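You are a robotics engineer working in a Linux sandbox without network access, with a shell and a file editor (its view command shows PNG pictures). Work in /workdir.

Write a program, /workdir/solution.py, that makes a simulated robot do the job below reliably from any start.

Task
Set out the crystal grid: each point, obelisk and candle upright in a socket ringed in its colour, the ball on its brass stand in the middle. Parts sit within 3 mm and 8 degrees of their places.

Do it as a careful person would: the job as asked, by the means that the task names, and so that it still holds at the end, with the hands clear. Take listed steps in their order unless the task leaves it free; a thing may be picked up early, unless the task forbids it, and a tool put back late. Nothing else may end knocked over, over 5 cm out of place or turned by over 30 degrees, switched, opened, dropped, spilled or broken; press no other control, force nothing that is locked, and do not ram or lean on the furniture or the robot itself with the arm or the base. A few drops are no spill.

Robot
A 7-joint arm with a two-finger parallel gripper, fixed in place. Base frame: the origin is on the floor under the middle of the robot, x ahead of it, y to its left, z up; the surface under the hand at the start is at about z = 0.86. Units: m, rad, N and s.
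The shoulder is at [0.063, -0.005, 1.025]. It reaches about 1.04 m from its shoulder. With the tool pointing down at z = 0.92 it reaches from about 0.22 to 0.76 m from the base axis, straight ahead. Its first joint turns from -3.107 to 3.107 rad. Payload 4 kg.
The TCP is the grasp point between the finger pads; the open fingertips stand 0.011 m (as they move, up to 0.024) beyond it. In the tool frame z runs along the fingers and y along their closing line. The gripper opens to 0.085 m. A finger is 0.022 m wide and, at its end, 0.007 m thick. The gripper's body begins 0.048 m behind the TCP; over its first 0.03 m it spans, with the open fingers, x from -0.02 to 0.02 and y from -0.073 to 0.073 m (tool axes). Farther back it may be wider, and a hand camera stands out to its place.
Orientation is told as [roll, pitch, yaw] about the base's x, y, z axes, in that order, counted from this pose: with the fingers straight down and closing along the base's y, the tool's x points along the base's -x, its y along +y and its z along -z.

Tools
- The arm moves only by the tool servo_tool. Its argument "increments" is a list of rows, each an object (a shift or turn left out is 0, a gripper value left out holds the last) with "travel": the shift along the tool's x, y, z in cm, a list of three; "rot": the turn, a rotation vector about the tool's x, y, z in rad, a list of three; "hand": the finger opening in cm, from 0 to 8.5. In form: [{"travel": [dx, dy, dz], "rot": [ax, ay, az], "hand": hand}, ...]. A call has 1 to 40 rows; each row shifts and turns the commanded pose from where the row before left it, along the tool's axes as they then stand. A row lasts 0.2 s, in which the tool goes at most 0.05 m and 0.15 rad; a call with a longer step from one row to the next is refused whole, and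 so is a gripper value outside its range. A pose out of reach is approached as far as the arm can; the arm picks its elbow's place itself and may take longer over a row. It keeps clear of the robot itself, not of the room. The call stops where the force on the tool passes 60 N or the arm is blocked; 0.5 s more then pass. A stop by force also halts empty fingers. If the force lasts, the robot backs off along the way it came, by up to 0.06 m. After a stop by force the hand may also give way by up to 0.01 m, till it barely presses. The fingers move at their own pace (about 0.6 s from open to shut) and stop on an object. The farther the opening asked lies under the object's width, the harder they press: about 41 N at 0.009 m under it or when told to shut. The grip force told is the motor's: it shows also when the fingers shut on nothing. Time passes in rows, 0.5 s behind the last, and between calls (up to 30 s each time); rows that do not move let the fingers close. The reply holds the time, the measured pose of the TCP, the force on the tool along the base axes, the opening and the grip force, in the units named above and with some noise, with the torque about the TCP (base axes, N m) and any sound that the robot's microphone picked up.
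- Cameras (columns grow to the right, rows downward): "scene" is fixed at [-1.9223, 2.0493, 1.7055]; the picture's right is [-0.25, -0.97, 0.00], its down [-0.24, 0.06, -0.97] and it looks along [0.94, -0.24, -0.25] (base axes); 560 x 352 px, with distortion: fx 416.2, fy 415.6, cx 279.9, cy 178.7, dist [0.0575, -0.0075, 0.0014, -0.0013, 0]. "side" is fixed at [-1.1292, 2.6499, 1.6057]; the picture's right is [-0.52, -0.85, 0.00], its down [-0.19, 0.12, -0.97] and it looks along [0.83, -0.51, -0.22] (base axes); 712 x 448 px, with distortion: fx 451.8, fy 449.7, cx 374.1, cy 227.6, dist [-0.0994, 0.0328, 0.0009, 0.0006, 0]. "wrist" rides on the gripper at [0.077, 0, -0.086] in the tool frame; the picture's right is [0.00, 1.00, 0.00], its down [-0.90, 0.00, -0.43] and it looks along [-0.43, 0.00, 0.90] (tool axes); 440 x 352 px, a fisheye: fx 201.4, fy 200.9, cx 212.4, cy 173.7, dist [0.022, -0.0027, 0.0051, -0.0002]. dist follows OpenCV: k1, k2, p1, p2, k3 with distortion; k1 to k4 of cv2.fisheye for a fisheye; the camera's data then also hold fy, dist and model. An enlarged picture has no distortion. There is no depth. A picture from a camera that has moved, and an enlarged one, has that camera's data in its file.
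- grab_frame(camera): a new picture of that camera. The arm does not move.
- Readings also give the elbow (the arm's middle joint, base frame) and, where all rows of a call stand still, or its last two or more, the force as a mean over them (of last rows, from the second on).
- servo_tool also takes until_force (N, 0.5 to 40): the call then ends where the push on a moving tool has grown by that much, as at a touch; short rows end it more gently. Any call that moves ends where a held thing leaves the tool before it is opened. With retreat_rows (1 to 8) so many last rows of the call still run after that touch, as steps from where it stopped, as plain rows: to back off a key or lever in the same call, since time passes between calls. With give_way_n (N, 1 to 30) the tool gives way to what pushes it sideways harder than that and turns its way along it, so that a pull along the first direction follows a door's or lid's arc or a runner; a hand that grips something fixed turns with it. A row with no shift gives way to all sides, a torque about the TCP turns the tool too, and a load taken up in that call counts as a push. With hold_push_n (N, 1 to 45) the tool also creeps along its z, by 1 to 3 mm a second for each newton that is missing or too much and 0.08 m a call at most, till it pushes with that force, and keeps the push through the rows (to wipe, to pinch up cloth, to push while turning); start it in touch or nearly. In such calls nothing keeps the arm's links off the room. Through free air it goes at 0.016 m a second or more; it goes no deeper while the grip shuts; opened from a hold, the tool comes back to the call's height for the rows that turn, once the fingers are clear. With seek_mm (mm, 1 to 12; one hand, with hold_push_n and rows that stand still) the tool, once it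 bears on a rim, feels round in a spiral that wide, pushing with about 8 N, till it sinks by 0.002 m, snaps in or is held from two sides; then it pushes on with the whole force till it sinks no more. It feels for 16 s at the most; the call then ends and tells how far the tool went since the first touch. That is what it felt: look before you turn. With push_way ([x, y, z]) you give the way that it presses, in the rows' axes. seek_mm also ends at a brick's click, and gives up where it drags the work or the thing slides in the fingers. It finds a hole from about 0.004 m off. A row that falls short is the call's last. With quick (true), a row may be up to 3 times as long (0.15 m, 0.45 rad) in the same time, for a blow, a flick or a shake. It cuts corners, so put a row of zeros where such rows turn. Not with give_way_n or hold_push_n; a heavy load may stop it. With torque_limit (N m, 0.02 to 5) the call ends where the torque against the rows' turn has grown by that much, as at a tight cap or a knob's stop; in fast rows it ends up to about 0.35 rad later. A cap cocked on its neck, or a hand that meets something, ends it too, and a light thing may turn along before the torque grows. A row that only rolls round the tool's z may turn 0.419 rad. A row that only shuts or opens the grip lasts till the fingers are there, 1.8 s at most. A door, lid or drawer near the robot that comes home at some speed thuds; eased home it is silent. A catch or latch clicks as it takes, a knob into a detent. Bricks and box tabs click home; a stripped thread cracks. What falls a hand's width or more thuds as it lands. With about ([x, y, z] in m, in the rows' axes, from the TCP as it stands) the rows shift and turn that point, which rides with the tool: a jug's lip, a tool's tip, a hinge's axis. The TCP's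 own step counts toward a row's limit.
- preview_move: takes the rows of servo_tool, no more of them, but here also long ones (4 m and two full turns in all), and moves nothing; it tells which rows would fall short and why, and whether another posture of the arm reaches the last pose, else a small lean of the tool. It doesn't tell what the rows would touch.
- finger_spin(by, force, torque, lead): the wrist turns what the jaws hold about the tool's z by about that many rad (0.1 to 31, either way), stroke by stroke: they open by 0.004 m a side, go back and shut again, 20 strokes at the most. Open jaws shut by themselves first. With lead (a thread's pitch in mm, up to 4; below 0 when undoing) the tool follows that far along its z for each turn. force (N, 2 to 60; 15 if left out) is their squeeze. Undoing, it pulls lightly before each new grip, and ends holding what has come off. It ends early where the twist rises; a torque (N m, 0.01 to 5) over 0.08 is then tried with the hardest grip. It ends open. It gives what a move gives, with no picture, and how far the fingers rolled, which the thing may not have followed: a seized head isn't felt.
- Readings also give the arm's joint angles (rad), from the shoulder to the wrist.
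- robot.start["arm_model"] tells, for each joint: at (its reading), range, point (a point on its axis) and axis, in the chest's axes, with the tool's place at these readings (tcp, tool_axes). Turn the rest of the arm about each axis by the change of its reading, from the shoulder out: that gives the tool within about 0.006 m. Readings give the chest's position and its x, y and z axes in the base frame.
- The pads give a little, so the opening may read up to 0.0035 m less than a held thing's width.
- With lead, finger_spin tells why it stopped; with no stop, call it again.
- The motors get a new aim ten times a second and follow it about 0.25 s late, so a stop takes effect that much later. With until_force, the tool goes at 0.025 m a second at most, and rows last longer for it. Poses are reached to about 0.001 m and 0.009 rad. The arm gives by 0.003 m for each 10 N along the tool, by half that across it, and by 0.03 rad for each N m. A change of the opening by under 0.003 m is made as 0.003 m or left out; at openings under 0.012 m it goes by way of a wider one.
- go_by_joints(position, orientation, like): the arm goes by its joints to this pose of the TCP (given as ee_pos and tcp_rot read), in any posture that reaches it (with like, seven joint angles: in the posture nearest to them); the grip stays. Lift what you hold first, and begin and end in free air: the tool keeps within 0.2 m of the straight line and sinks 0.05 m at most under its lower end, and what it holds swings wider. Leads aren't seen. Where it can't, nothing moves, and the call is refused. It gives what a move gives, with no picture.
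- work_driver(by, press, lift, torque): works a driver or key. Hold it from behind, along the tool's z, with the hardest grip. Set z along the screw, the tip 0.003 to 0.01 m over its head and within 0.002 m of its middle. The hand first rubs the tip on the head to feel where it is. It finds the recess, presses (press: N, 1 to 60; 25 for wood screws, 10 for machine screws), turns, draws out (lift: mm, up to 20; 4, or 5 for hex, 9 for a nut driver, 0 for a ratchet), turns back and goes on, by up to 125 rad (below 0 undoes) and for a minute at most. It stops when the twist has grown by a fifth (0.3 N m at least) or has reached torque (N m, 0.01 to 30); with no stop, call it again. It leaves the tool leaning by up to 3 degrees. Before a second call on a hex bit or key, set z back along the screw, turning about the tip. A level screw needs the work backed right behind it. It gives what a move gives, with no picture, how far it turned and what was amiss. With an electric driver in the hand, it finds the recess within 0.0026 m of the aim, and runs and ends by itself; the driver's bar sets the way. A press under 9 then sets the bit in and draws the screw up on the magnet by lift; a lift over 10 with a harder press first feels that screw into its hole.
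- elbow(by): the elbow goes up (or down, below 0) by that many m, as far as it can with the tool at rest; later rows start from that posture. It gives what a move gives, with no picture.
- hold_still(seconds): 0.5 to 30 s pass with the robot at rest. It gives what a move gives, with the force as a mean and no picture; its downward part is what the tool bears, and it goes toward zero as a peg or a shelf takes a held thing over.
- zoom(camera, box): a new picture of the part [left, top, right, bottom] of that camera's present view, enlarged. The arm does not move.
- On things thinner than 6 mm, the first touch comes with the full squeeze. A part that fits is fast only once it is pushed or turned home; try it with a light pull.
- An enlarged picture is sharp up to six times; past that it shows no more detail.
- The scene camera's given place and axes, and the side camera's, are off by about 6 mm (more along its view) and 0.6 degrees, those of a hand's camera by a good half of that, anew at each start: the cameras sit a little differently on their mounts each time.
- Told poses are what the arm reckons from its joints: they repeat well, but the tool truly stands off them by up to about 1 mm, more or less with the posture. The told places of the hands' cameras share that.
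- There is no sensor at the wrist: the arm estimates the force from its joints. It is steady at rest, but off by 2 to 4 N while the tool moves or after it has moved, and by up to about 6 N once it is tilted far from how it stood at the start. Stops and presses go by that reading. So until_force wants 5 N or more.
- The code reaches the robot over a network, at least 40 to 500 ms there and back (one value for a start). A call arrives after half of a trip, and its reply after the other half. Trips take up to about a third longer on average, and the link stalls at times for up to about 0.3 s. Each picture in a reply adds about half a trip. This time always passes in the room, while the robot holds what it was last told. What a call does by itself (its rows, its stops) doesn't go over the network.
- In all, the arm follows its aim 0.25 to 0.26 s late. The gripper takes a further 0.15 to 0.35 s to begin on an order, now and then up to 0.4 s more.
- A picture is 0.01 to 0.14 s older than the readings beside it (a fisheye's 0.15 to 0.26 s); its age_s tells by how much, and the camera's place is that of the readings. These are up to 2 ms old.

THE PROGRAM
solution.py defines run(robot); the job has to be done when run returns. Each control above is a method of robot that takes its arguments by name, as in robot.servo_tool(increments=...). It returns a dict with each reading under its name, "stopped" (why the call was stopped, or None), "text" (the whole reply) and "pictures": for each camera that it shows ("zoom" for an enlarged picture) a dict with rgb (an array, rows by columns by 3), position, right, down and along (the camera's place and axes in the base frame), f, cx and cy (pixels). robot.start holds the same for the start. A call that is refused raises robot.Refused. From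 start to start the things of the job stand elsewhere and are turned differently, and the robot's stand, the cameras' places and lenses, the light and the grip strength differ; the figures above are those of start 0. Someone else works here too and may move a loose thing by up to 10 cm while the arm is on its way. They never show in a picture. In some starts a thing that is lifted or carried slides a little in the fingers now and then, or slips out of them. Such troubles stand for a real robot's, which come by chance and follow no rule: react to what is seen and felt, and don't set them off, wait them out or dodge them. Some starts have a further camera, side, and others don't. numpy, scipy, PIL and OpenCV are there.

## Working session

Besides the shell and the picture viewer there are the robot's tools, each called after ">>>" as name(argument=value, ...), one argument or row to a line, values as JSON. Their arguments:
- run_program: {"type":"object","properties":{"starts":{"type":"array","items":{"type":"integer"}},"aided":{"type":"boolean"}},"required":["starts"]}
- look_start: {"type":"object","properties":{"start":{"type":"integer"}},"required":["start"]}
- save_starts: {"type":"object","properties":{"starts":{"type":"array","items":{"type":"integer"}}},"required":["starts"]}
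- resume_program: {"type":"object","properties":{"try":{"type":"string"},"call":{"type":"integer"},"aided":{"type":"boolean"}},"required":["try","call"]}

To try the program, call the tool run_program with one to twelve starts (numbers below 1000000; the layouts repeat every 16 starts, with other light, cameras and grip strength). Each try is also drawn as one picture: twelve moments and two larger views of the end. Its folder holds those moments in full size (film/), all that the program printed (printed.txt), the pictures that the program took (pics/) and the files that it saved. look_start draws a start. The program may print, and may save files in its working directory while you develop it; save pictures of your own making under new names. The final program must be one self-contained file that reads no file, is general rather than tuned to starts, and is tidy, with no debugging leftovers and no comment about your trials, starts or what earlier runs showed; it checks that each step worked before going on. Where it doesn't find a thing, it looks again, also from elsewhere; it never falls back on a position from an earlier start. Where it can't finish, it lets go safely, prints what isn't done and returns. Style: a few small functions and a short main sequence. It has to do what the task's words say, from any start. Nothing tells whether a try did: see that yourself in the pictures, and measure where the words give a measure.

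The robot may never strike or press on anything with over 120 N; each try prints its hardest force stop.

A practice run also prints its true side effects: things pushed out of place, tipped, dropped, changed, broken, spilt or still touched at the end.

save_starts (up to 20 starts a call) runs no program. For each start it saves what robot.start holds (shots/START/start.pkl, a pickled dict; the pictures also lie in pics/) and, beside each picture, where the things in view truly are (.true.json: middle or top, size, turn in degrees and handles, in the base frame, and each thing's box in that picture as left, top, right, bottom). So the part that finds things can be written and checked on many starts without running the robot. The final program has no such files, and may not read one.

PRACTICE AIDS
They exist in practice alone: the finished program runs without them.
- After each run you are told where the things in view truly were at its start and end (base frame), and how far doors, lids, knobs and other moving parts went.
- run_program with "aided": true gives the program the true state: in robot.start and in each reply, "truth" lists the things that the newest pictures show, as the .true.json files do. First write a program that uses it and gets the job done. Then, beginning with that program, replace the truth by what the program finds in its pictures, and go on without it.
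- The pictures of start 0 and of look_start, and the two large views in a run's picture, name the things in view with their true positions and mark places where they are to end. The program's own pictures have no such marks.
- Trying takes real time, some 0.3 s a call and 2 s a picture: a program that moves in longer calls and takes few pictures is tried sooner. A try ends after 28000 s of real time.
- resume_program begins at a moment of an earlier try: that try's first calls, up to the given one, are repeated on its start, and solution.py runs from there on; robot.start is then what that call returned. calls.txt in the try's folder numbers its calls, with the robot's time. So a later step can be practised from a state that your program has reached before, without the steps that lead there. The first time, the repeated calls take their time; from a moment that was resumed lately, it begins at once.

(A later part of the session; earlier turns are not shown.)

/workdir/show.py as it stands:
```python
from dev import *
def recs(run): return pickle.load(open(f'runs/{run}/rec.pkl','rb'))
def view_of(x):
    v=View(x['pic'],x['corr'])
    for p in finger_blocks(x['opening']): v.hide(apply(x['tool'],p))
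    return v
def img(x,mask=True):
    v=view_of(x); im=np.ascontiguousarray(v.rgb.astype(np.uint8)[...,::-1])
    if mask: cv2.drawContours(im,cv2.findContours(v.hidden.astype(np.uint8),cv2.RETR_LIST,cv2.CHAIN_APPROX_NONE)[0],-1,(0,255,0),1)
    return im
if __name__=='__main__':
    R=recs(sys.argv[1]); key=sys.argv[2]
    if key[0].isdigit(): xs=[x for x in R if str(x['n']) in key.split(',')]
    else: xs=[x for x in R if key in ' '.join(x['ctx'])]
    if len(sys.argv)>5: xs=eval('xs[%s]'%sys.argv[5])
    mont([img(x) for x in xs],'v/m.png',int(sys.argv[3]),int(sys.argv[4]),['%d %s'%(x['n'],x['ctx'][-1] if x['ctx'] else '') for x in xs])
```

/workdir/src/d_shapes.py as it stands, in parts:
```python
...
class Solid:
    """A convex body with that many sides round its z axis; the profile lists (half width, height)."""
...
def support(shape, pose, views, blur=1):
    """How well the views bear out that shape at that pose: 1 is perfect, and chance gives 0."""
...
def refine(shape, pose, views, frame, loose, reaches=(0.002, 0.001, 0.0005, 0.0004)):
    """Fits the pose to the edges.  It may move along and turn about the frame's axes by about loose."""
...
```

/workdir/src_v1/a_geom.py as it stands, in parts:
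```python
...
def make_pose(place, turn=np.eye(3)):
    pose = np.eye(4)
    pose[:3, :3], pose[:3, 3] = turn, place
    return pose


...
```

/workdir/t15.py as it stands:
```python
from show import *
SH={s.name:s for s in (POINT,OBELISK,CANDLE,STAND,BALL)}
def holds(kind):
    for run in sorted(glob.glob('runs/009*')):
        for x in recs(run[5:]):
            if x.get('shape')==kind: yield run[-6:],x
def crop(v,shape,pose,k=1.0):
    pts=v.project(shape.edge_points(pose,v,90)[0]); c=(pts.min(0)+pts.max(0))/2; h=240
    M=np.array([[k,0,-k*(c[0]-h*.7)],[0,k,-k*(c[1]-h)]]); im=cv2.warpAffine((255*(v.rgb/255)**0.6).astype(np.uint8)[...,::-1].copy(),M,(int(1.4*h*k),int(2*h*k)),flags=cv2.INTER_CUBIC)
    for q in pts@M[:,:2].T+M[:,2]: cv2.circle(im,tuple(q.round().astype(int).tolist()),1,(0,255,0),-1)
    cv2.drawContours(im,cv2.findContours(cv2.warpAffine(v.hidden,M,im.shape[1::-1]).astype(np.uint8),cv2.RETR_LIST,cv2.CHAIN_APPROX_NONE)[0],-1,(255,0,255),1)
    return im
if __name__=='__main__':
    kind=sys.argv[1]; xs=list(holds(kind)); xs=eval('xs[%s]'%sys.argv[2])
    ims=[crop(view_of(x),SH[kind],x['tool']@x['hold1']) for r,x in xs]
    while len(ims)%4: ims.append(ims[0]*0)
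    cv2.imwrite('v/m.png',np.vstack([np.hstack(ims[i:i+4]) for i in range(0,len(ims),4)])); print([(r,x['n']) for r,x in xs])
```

View /workdir/v/m.png

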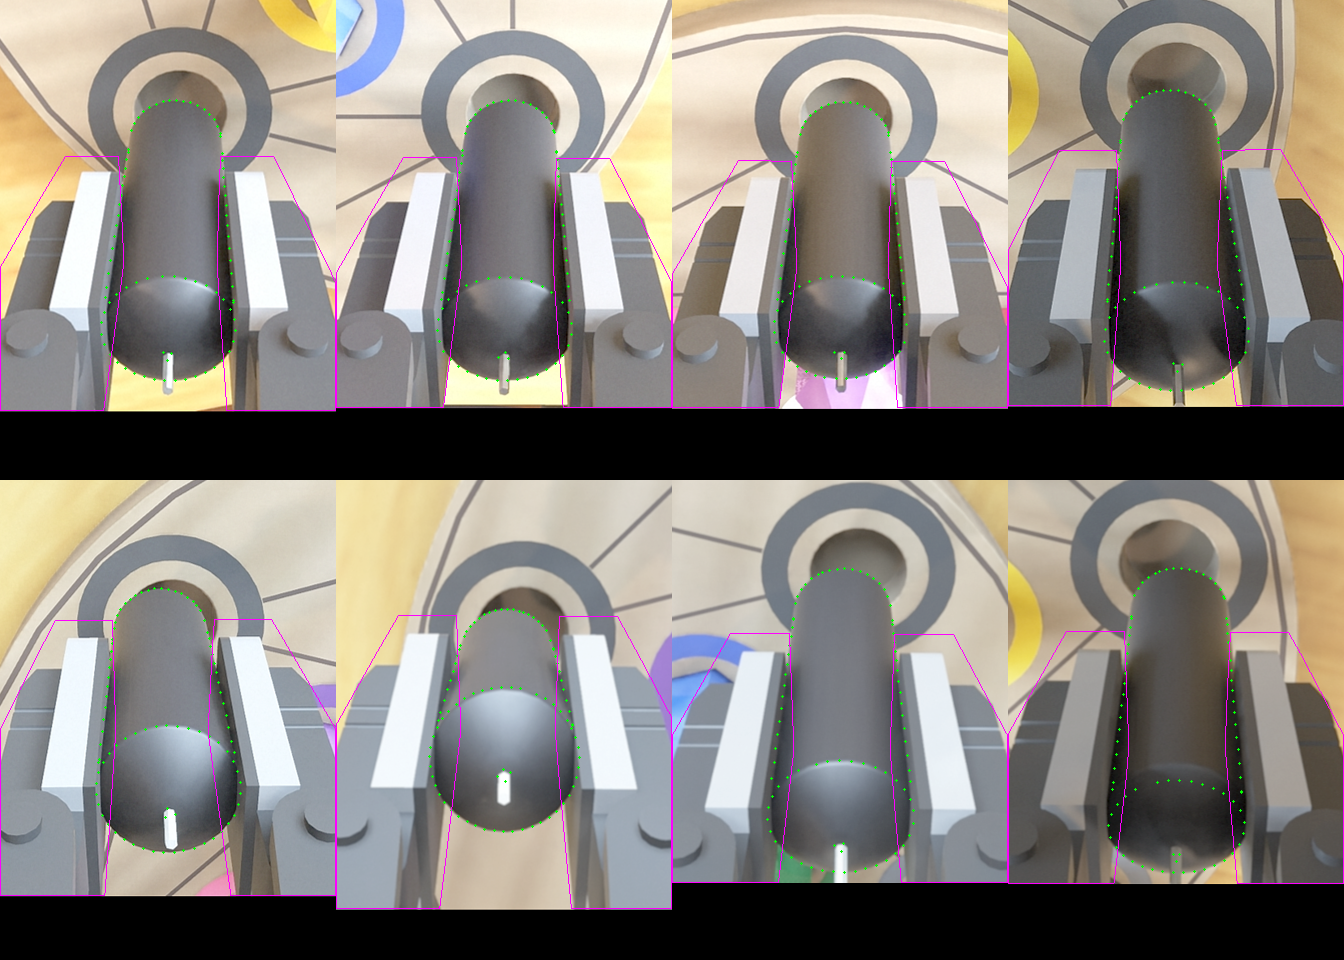

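```bash
cd /workdir && cat > t16.py <<'E'
from t15 import *
from dataclasses import replace
from scipy.optimize import minimize
def mk(kind,p):
    p=np.array(p)/1000
    if kind=='candle': return replace(CANDLE,solids=(Solid(ROUND,[(p[0]-p[1],0),(p[0],p[1]),(p[4],p[2]),(0.0008,p[3])]),))
    if kind=='point': return replace(POINT,solids=(Solid(6,[(p[0]-p[1],0),(p[0],p[1]),(p[4],p[2]),(0.0003,p[3])]),))
    if kind=='obelisk': return replace(OBELISK,solids=(Solid(4,[(p[0]-p[1],0),(p[0],p[1]),(p[4],p[2]),(0.0003,p[3])]),))
    if kind=='stand': return replace(STAND,solids=(Solid(ROUND,[(p[0],p[1]),(p[0],p[2])]),Solid(ROUND,[(p[3]-p[4],0),(p[3],p[4]),(p[3],p[1])])))
P0={'candle':[9.8,1,58,63,9.8],'point':[10,1,44,59.5,10],'obelisk':[10,1,35,45.5,8.5],'stand':[14,10,33,6,1.5]}
kind=sys.argv[1]; xs=[x for r,x in holds(kind) if np.linalg.norm((x['hold1']-x['hold0'])[:3,3])<0.003 or kind=='candle'][:24]
vs=[view_of(x) for x in xs]
def poses(sh,free=False):
    out=[]
    for x,v in zip(xs,vs):
        T=x['tool']@x['hold0']; fr=make_pose((x['tool']@make_pose([0,0,0.013]))[:3,3],x['tool'][:3,:3] if free else np.eye(3))
        out.append(refine(sh,T,[v],fr,[0.0005,0.0005,0.001,0.01,0.03,0.005] if free else [0.0005,0.0005,0.00003,0.0005,0.0005,0.005],(0.001,0.0005,0.0004)))
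    return out
def score(sh,Ps): return np.mean([support(sh,P,[v]) for P,v in zip(Ps,vs)])
def rep(sh):
    Ps=poses(sh,True); d=np.array([np.r_[1000*(np.linalg.inv(x['tool'])@P-x['hold0'])[:3,3],np.degrees(Rotation.from_matrix((np.linalg.inv(x['tool'])@P@np.linalg.inv(x['hold0']))[:3,:3]).as_rotvec())] for P,x in zip(Ps,xs)])
    print('  free fit %.3f mean'%score(sh,Ps),d.mean(0).round(2),'sd',d.std(0).round(2))
print(kind,len(xs)); rep(SH[kind]); p=np.array(P0[kind],float)
for it in range(4):
    Ps=poses(mk(kind,p))
    for k in range(5):
        c=[p+np.eye(5)[k]*d for d in np.arange(-.6,.61,.1)]; c=[q for q in c if q.min()>0.05]
        p=max(c,key=lambda q:score(mk(kind,q),Ps))
    print(p.round(2),round(score(mk(kind,p),Ps),3))
rep(mk(kind,p))
E
(python t16.py candle; python t16.py stand) >/tmp/a & (python t16.py point; python t16.py obelisk) > /tmp/b; wait; cat /tmp/a /tmp/b
```

```text
candle 14
  free fit 0.732 mean [-0.59  0.09  0.37  0.06 -0.58 -0.  ] sd [0.24 0.18 0.39 0.15 0.24 0.  ]
[ 9.7  1.1 57.8 63.   9.8] 0.734
[ 9.7  1.1 57.8 63.   9.9] 0.737
[ 9.7  1.1 57.7 63.1  9.8] 0.74
[ 9.7  1.  57.7 63.   9.8] 0.727
  free fit 0.761 mean [ 0.34  0.09 -0.16  0.13  0.1   0.  ] sd [0.17 0.17 0.44 0.16 0.17 0.  ]
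stand 4
  free fit 0.760 mean [ 0.43  0.12  0.16 -0.04  0.5   0.  ] sd [0.12 0.09 0.45 0.08 0.35 0.  ]
[14.  10.  32.9  6.1  1.9] 0.742
[14.   9.8 32.8  6.2  1.8] 0.774
[14.   9.7 32.8  6.2  1.7] 0.785
[14.   9.6 32.8  6.2  1.5] 0.789
  free fit 0.828 mean [ 0.3   0.26  0.08 -0.02  0.33  0.  ] sd [0.23 0.3  0.36 0.07 0.39 0.  ]
point 24
  free fit 0.839 mean [ 0.06  0.29 -0.39 -0.03 -0.05  0.03] sd [0.35 0.23 0.42 0.17 0.3  0.03]
[10.3  0.9 44.3 59.6 10. ] 0.77
[10.2  0.8 44.2 59.7 10. ] 0.82
[10.2  0.9 44.2 59.8 10. ] 0.823
[10.2  0.8 44.3 59.8 10. ] 0.821
  free fit 0.840 mean [ 0.05  0.29 -0.12 -0.02  0.01  0.03] sd [0.36 0.24 0.44 0.18 0.37 0.03]
obelisk 16
  free fit 0.855 mean [ 0.08  0.33 -0.15  0.02 -0.    0.02] sd [0.3  0.24 0.37 0.16 0.28 0.05]
[10.3  1.  35.1 45.6  8.5] 0.781
[10.3  1.  35.2 45.6  8.5] 0.806
[10.2  0.8 35.3 45.6  8.6] 0.814
[10.1  0.6 35.3 45.6  8.6] 0.828
  free fit 0.858 mean [0.04 0.33 0.26 0.02 0.21 0.02] sd [0.24 0.26 0.34 0.17 0.23 0.05]
```

```bash
cd /workdir && n=$(grep -n "advance:stand" runs/009_start4/log.txt | head -1 | cut -d: -f1); sed -n "$n,\$p" runs/009_start4/log.txt | grep -v "^> [^a]" | sed -e "s/  */ /g; s/np.float64//g" | cut -c1-230 | head -70
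```

```text
> advance:stand
< choose_move 0.3s cost 4.44 tilt -10 q[-0.31 0.7 0. 1.33 -0.12 1.24 -0.69] goalq[0.4 0.7 0. 1.31 0.18 1.19 1.2 ]
 #288 t629 servo n3 p [793.1 79.4 989.4] err [-0.6 -1. -0.68] F [ 1. -1.2 -1.6] open 40.0 g 0.0 q1 -0.02 
 #289 t634 servo n20 5.8 p [ 569. -134.5 989.2] err [ 0.23 -1.05 0.01] F [1.5 2.6 0.1] open 58.1 g 0.1 q1 -0.26 
 #290 zoom {'camera': 'wrist', 'box': [179, 122, 251, 194]}
< close_look 0.1s True true d[-0.02 -0.26 2.99] tilt 0
< choose_move 0.2s cost 4.43 tilt -10 q[-0.31 0.7 0. 1.33 -0.12 1.24 -0.69] goalq[0.4 0.7 0. 1.31 0.18 1.19 1.2 ]
 #291 t636 servo n3 4.3999999999999995 p [ 561.2 -121.4 986.5] err [ 0.02 -1.06 0.44] F [ 2.1 -1.1 1.5] open 44.0 g 0.0 q1 -0.24 
 #292 t640 servo n5 {'until_force': 10} p [ 561. -120.5 900.4] err [-0.18 -0.16 -0. ] F [ 1.4 0.5 -1. ] open 44.0 g 0.0 q1 -0.24 
 #293 t642 servo n1 0 p [ 561. -120.8 900.9] err [-0.18 -0.46 0.5 ] F [ 1.2 0.2 -1.9] open 27.9 g 31.7 q1 -0.24 
< pick_up 0.0s [ 4.86 -0.09 40.71] r[151.16 -86.87 -14.19]
 #294 t644 servo n6 p [ 560.9 -121.1 1005.8] err [-0.28 -0.76 -0.17] F [ 2.1 0.9 -2.6] open 27.9 g 31.7 q1 -0.24 
 #295 t648 servo n13 p [ 577.5 158. 1007. ] err [-0.46 -0.61 1.1 ] F [ 0.8 -1.9 -2.1] open 27.9 g 31.9 q1 0.23 
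 #296 t652 servo n4 {'until_force': 10} p [577.6 157.9 933.5] err [-0.36 -0.71 0.6 ] F [4.1 0.6 0. ] open 27.9 g 32.0 q1 0.23 
 #297 zoom {'camera': 'wrist', 'box': [161, 151, 273, 263]}
< measure_hold 0.1s stand dfoot [ 0.3 0.08 -0.42] drot [ 0.07 0.37 -0. ] fit 0.91 true [-0.97 1.05 0.54] tilt 0
! TROUBLE measure_socket the board is not where it was
! TROUBLE insert the board is not where it was
! TROUBLE advance the board is not where it was
 #298 t654 servo n1 4.0 p [577.7 157.9 934.1] err [-0.26 -0.71 1.2 ] F [4.5 2.3 0.9] open 40.0 g 0.1 q1 0.23 
> advance:stand
 #299 t655 servo n3 p [577.4 157.7 991.4] err [-0.56 -0.91 2.03] F [ 1.4 1.5 -2.5] open 40.0 g 0.1 q1 0.23 
 #300 t659 servo n17 8.5 p [ 553.4 178.6 1063.3] err [ 0.37 -1.4 1.44] F [3.4 0.8 0.1] open 85.1 g 0.0 q1 0.23 
 #301 zoom {'camera': 'wrist', 'box': [115, 13, 315, 213]}
 #302 t661 servo n3 8.5 p [ 480.5 179.5 1067.1] err [ 0.19 -1.47 1.6 ] F [ 2.2 0.5 -2.1] open 85.1 g 0.1 q1 0.25 
 #303 zoom {'camera': 'wrist', 'box': [115, 13, 315, 213]}
 #304 t663 servo n3 8.5 p [ 481.6 104. 1068.2] err [ 0.12 -1.87 1.38] F [ 3.1 1.3 -1.4] open 85.1 g 0.1 q1 0.13 
 #305 zoom {'camera': 'wrist', 'box': [114, 13, 314, 213]}
 #306 t665 servo n3 8.5 p [ 554.1 104.1 1064. ] err [ 0.23 -1.1 1.1 ] F [ 0.5 0.4 -2.2] open 85.1 g 0.1 q1 0.13 
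 #307 zoom {'camera': 'wrist', 'box': [115, 13, 315, 213]}
< find_parts 9.1s candle MISSING; stan [571. 161.] 0.60; ball [ 646. -124.] 0.87
< search 9.2s 
< choose_move 0.3s cost 7.26 tilt 10 q[ 0.39 0.57 0. 1.52 0.17 0.95 -1. ] goalq[ 0.2 0.65 0. 1.41 -0.2 1.08 1.56]
 #308 t678 servo n10 5.8 p [ 554.9 168.8 1010.4] err [-0.35 -1. 1.37] F [ 0.4 -1.3 0.7] open 58.3 g 0.1 q1 0.44 
 #309 zoom {'camera': 'wrist', 'box': [178, 124, 250, 196]}
< close_look 0.1s True true d[ 2.1 -0.62 11.99] tilt 0
< choose_move 0.3s cost 6.40 tilt -10 q[0.4 0.69 0. 1.29 0.17 1.24 1.11] goalq[0.4 0.7 0. 1.31 0.18 1.19 1.2 ]
 #310 t684 servo n25 4.3999999999999995 p [572.7 160.2 987.5] err [-0.4 -1.59 1.49] F [ 4.3 1.3 -0.4] open 44.0 g 0.1 q1 0.18 
 #311 t688 servo n4 {'until_force': 10} p [572.6 160.4 921.5] err [-0.5 -1.39 1.1 ] F [2.8 0.8 0.6] open 44.0 g 0.2 q1 0.18 
 #312 t690 servo n1 0 p [572.4 160.5 921.4] err [-0.7 -1.29 1. ] F [2.5 1.5 0.4] open 27.9 g 31.9 q1 0.18 
< pick_up 0.0s [ 5.82 0.24 41.01] r[-122.48 -122.59 10.98]
 #313 t692 servo n5 p [ 572.6 160. 1007.5] err [-0.5 -1.79 1.06] F [ 4.2 -0.3 -4.1] open 27.9 g 32.0 q1 0.19 
 #314 t693 servo n3 p [ 576.2 160.2 1007.3] err [-0.22 -1.69 0.91] F [ 1.3 1. -1.5] open 27.9 g 31.6 q1 0.17 
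 #315 t697 servo n4 {'until_force': 10} p [575.6 161.1 933.8] err [-0.82 -0.79 0.41] F [ 2.8 -0.4 -0.1] open 27.9 g 32.0 q1 0.17 
 #316 zoom {'camera': 'wrist', 'box': [161, 149, 273, 261]}
< measure_hold 0.1s stand dfoot [ 0.86 0.19 14.5 ] drot [ 0.01 4.74 -0.01] fit 0.65 true [-0.5 2.75 5.62] tilt 1
! TROUBLE measure_socket the board is not where it was
! TROUBLE insert the board is not where it was
! TROUBLE advance the board is not where it was
 #317 t699 servo n1 4.0 p [575.9 161. 934.5] err [-0.52 -0.89 1.11] F [ 2.8 -0.3 0.6] open 40.0 g 0.0 q1 0.17 
> advance:stand
 #318 t700 servo n3 p [576. 161.2 990.6] err [-0.42 -0.69 1.15] F [ 4.4 0.4 -2.2] open 40.5 g 0.1 q1 0.18 
 #319 t704 servo n17 8.5 p [ 552.9 178.5 1062.9] err [ 0.37 -1.4 1.01] F [ 3.2 -0.4 -1.8] open 84.7 g 0.0 q1 0.21 
 #320 zoom {'camera': 'wrist', 'box': [115, 13, 315, 213]}
 #321 t706 servo n3 8.5 p [ 480. 178.6 1066.9] err [ 0.19 -2.27 1.37] F [ 3.5 0.7 -1. ] open 84.7 g 0.0 q1 0.22 
 #322 zoom {'camera': 'wrist', 'box': [115, 13, 315, 213]}
 #323 t708 servo n3 8.5 p [ 481.2 103.5 1068.4] err [ 0.21 -2.28 1.55] F [ 1. 0.8 -0.9] open 84.7 g 0.1 q1 0.10 
 #324 zoom {'camera': 'wrist', 'box': [115, 13, 315, 213]}
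 #325 t710 servo n3 8.5 p [ 553.6 103.2 1063.8] err [ 0.22 -1.9 0.87] F [ 0.4 -0.5 -3. ] open 84.7 g 0.2 q1 0.10 
 #326 zoom {'camera': 'wrist', 'box': [114, 13, 314, 213]}
< find_parts 14.6s candle MISSING; stan [565. 156.] 0.34; ball [ 646. -124.] 0.87
< search 14.7s 
< choose_move 0.2s cost 8.92 tilt 10 q[ 0.27 0.51 0. 1.61 -0.06 0.85 0.28] goalq[ 0.2 0.65 0. 1.41 -0.2 1.08 1.56]
 #327 t727 servo n5 5.8 p [ 548.9 145.3 1009.4] err [-0.42 -1.77 0.37] F [ 4.7 1.6 -2.5] open 58.1 g 0.1 q1 0.10 
 #328 zoom {'camera': 'wrist', 'box': [178, 123, 250, 195]}
< close_look 0.1s False true d[-2.06 -0.92 5.99] tilt 28
< advance 15.0s 
> advance:stand
 #329 t729 servo n3 8.5 p [ 544. 174.8 1064. ] err [ 0.31 -1.68 1.62] F [ 3. 1. -2.9] open 84.7 g 0.1 q1 0.21 
 #330 zoom {'camera': 'wrist', 'box': [115, 13, 315, 213]}
```

```bash
cd /workdir && grep -h "TEXT" runs/009_start5/log.txt runs/009_start7/log.txt | grep -v "first touch" | cut -c1-330 | sort | uniq | head; grep -h "< is_seated" runs/009*/log.txt | sed 's/  */ /g' | awk '{k=$4; if($4~/rose|ameth|citr|aven|soda|jasp/) k="point"; for(i=5;i<=NF;i++) if($i=="True"){v[k]=v[k]" "$(i+1)}} END{for(k in v) print k, v[k]}'
```

```text
     TEXT stopped in row 5: the held thing left the tool; the commanded pose is now the measured one
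     TEXT the wrist leant on something, up to 57 N | hardest press of base, trunk or arm so far: 51 N | stops so far: 1 | stopped in row 7: the arm was blocked (hand on something outside); the commanded pose is now the measured one
     TEXT the wrist leant on something, up to 66 N | hardest press of base, trunk or arm so far: 64 N | stops so far: 2 | stopped in row 22: the arm was blocked (hand on something outside); the commanded pose is now the measured one
stand  0.89 0.86 0.30
ball  0.94 0.94 0.93 0.96
candle  0.78 0.78 0.85 0.39 0.58 0.68 0.84 0.81 0.78 0.80 0.84 0.84 0.83 0.72
obelisk  0.84 0.90 0.90 0.89 0.89 0.90 0.90 0.89 0.89 0.92 0.90 0.89 0.90 0.86 0.89 0.88
point  0.50 0.86 0.92 0.89 0.86 0.87 0.79 0.76 0.76 0.84 0.90 0.86 0.15 0.86 0.09 0.89 0.91 0.86 0.90 0.87 0.77 0.90 0.90 0.87 0.89 0.86 0.88 0.09 0.16 0.87 0.87 0.55 0.63 0.87 0.88
```

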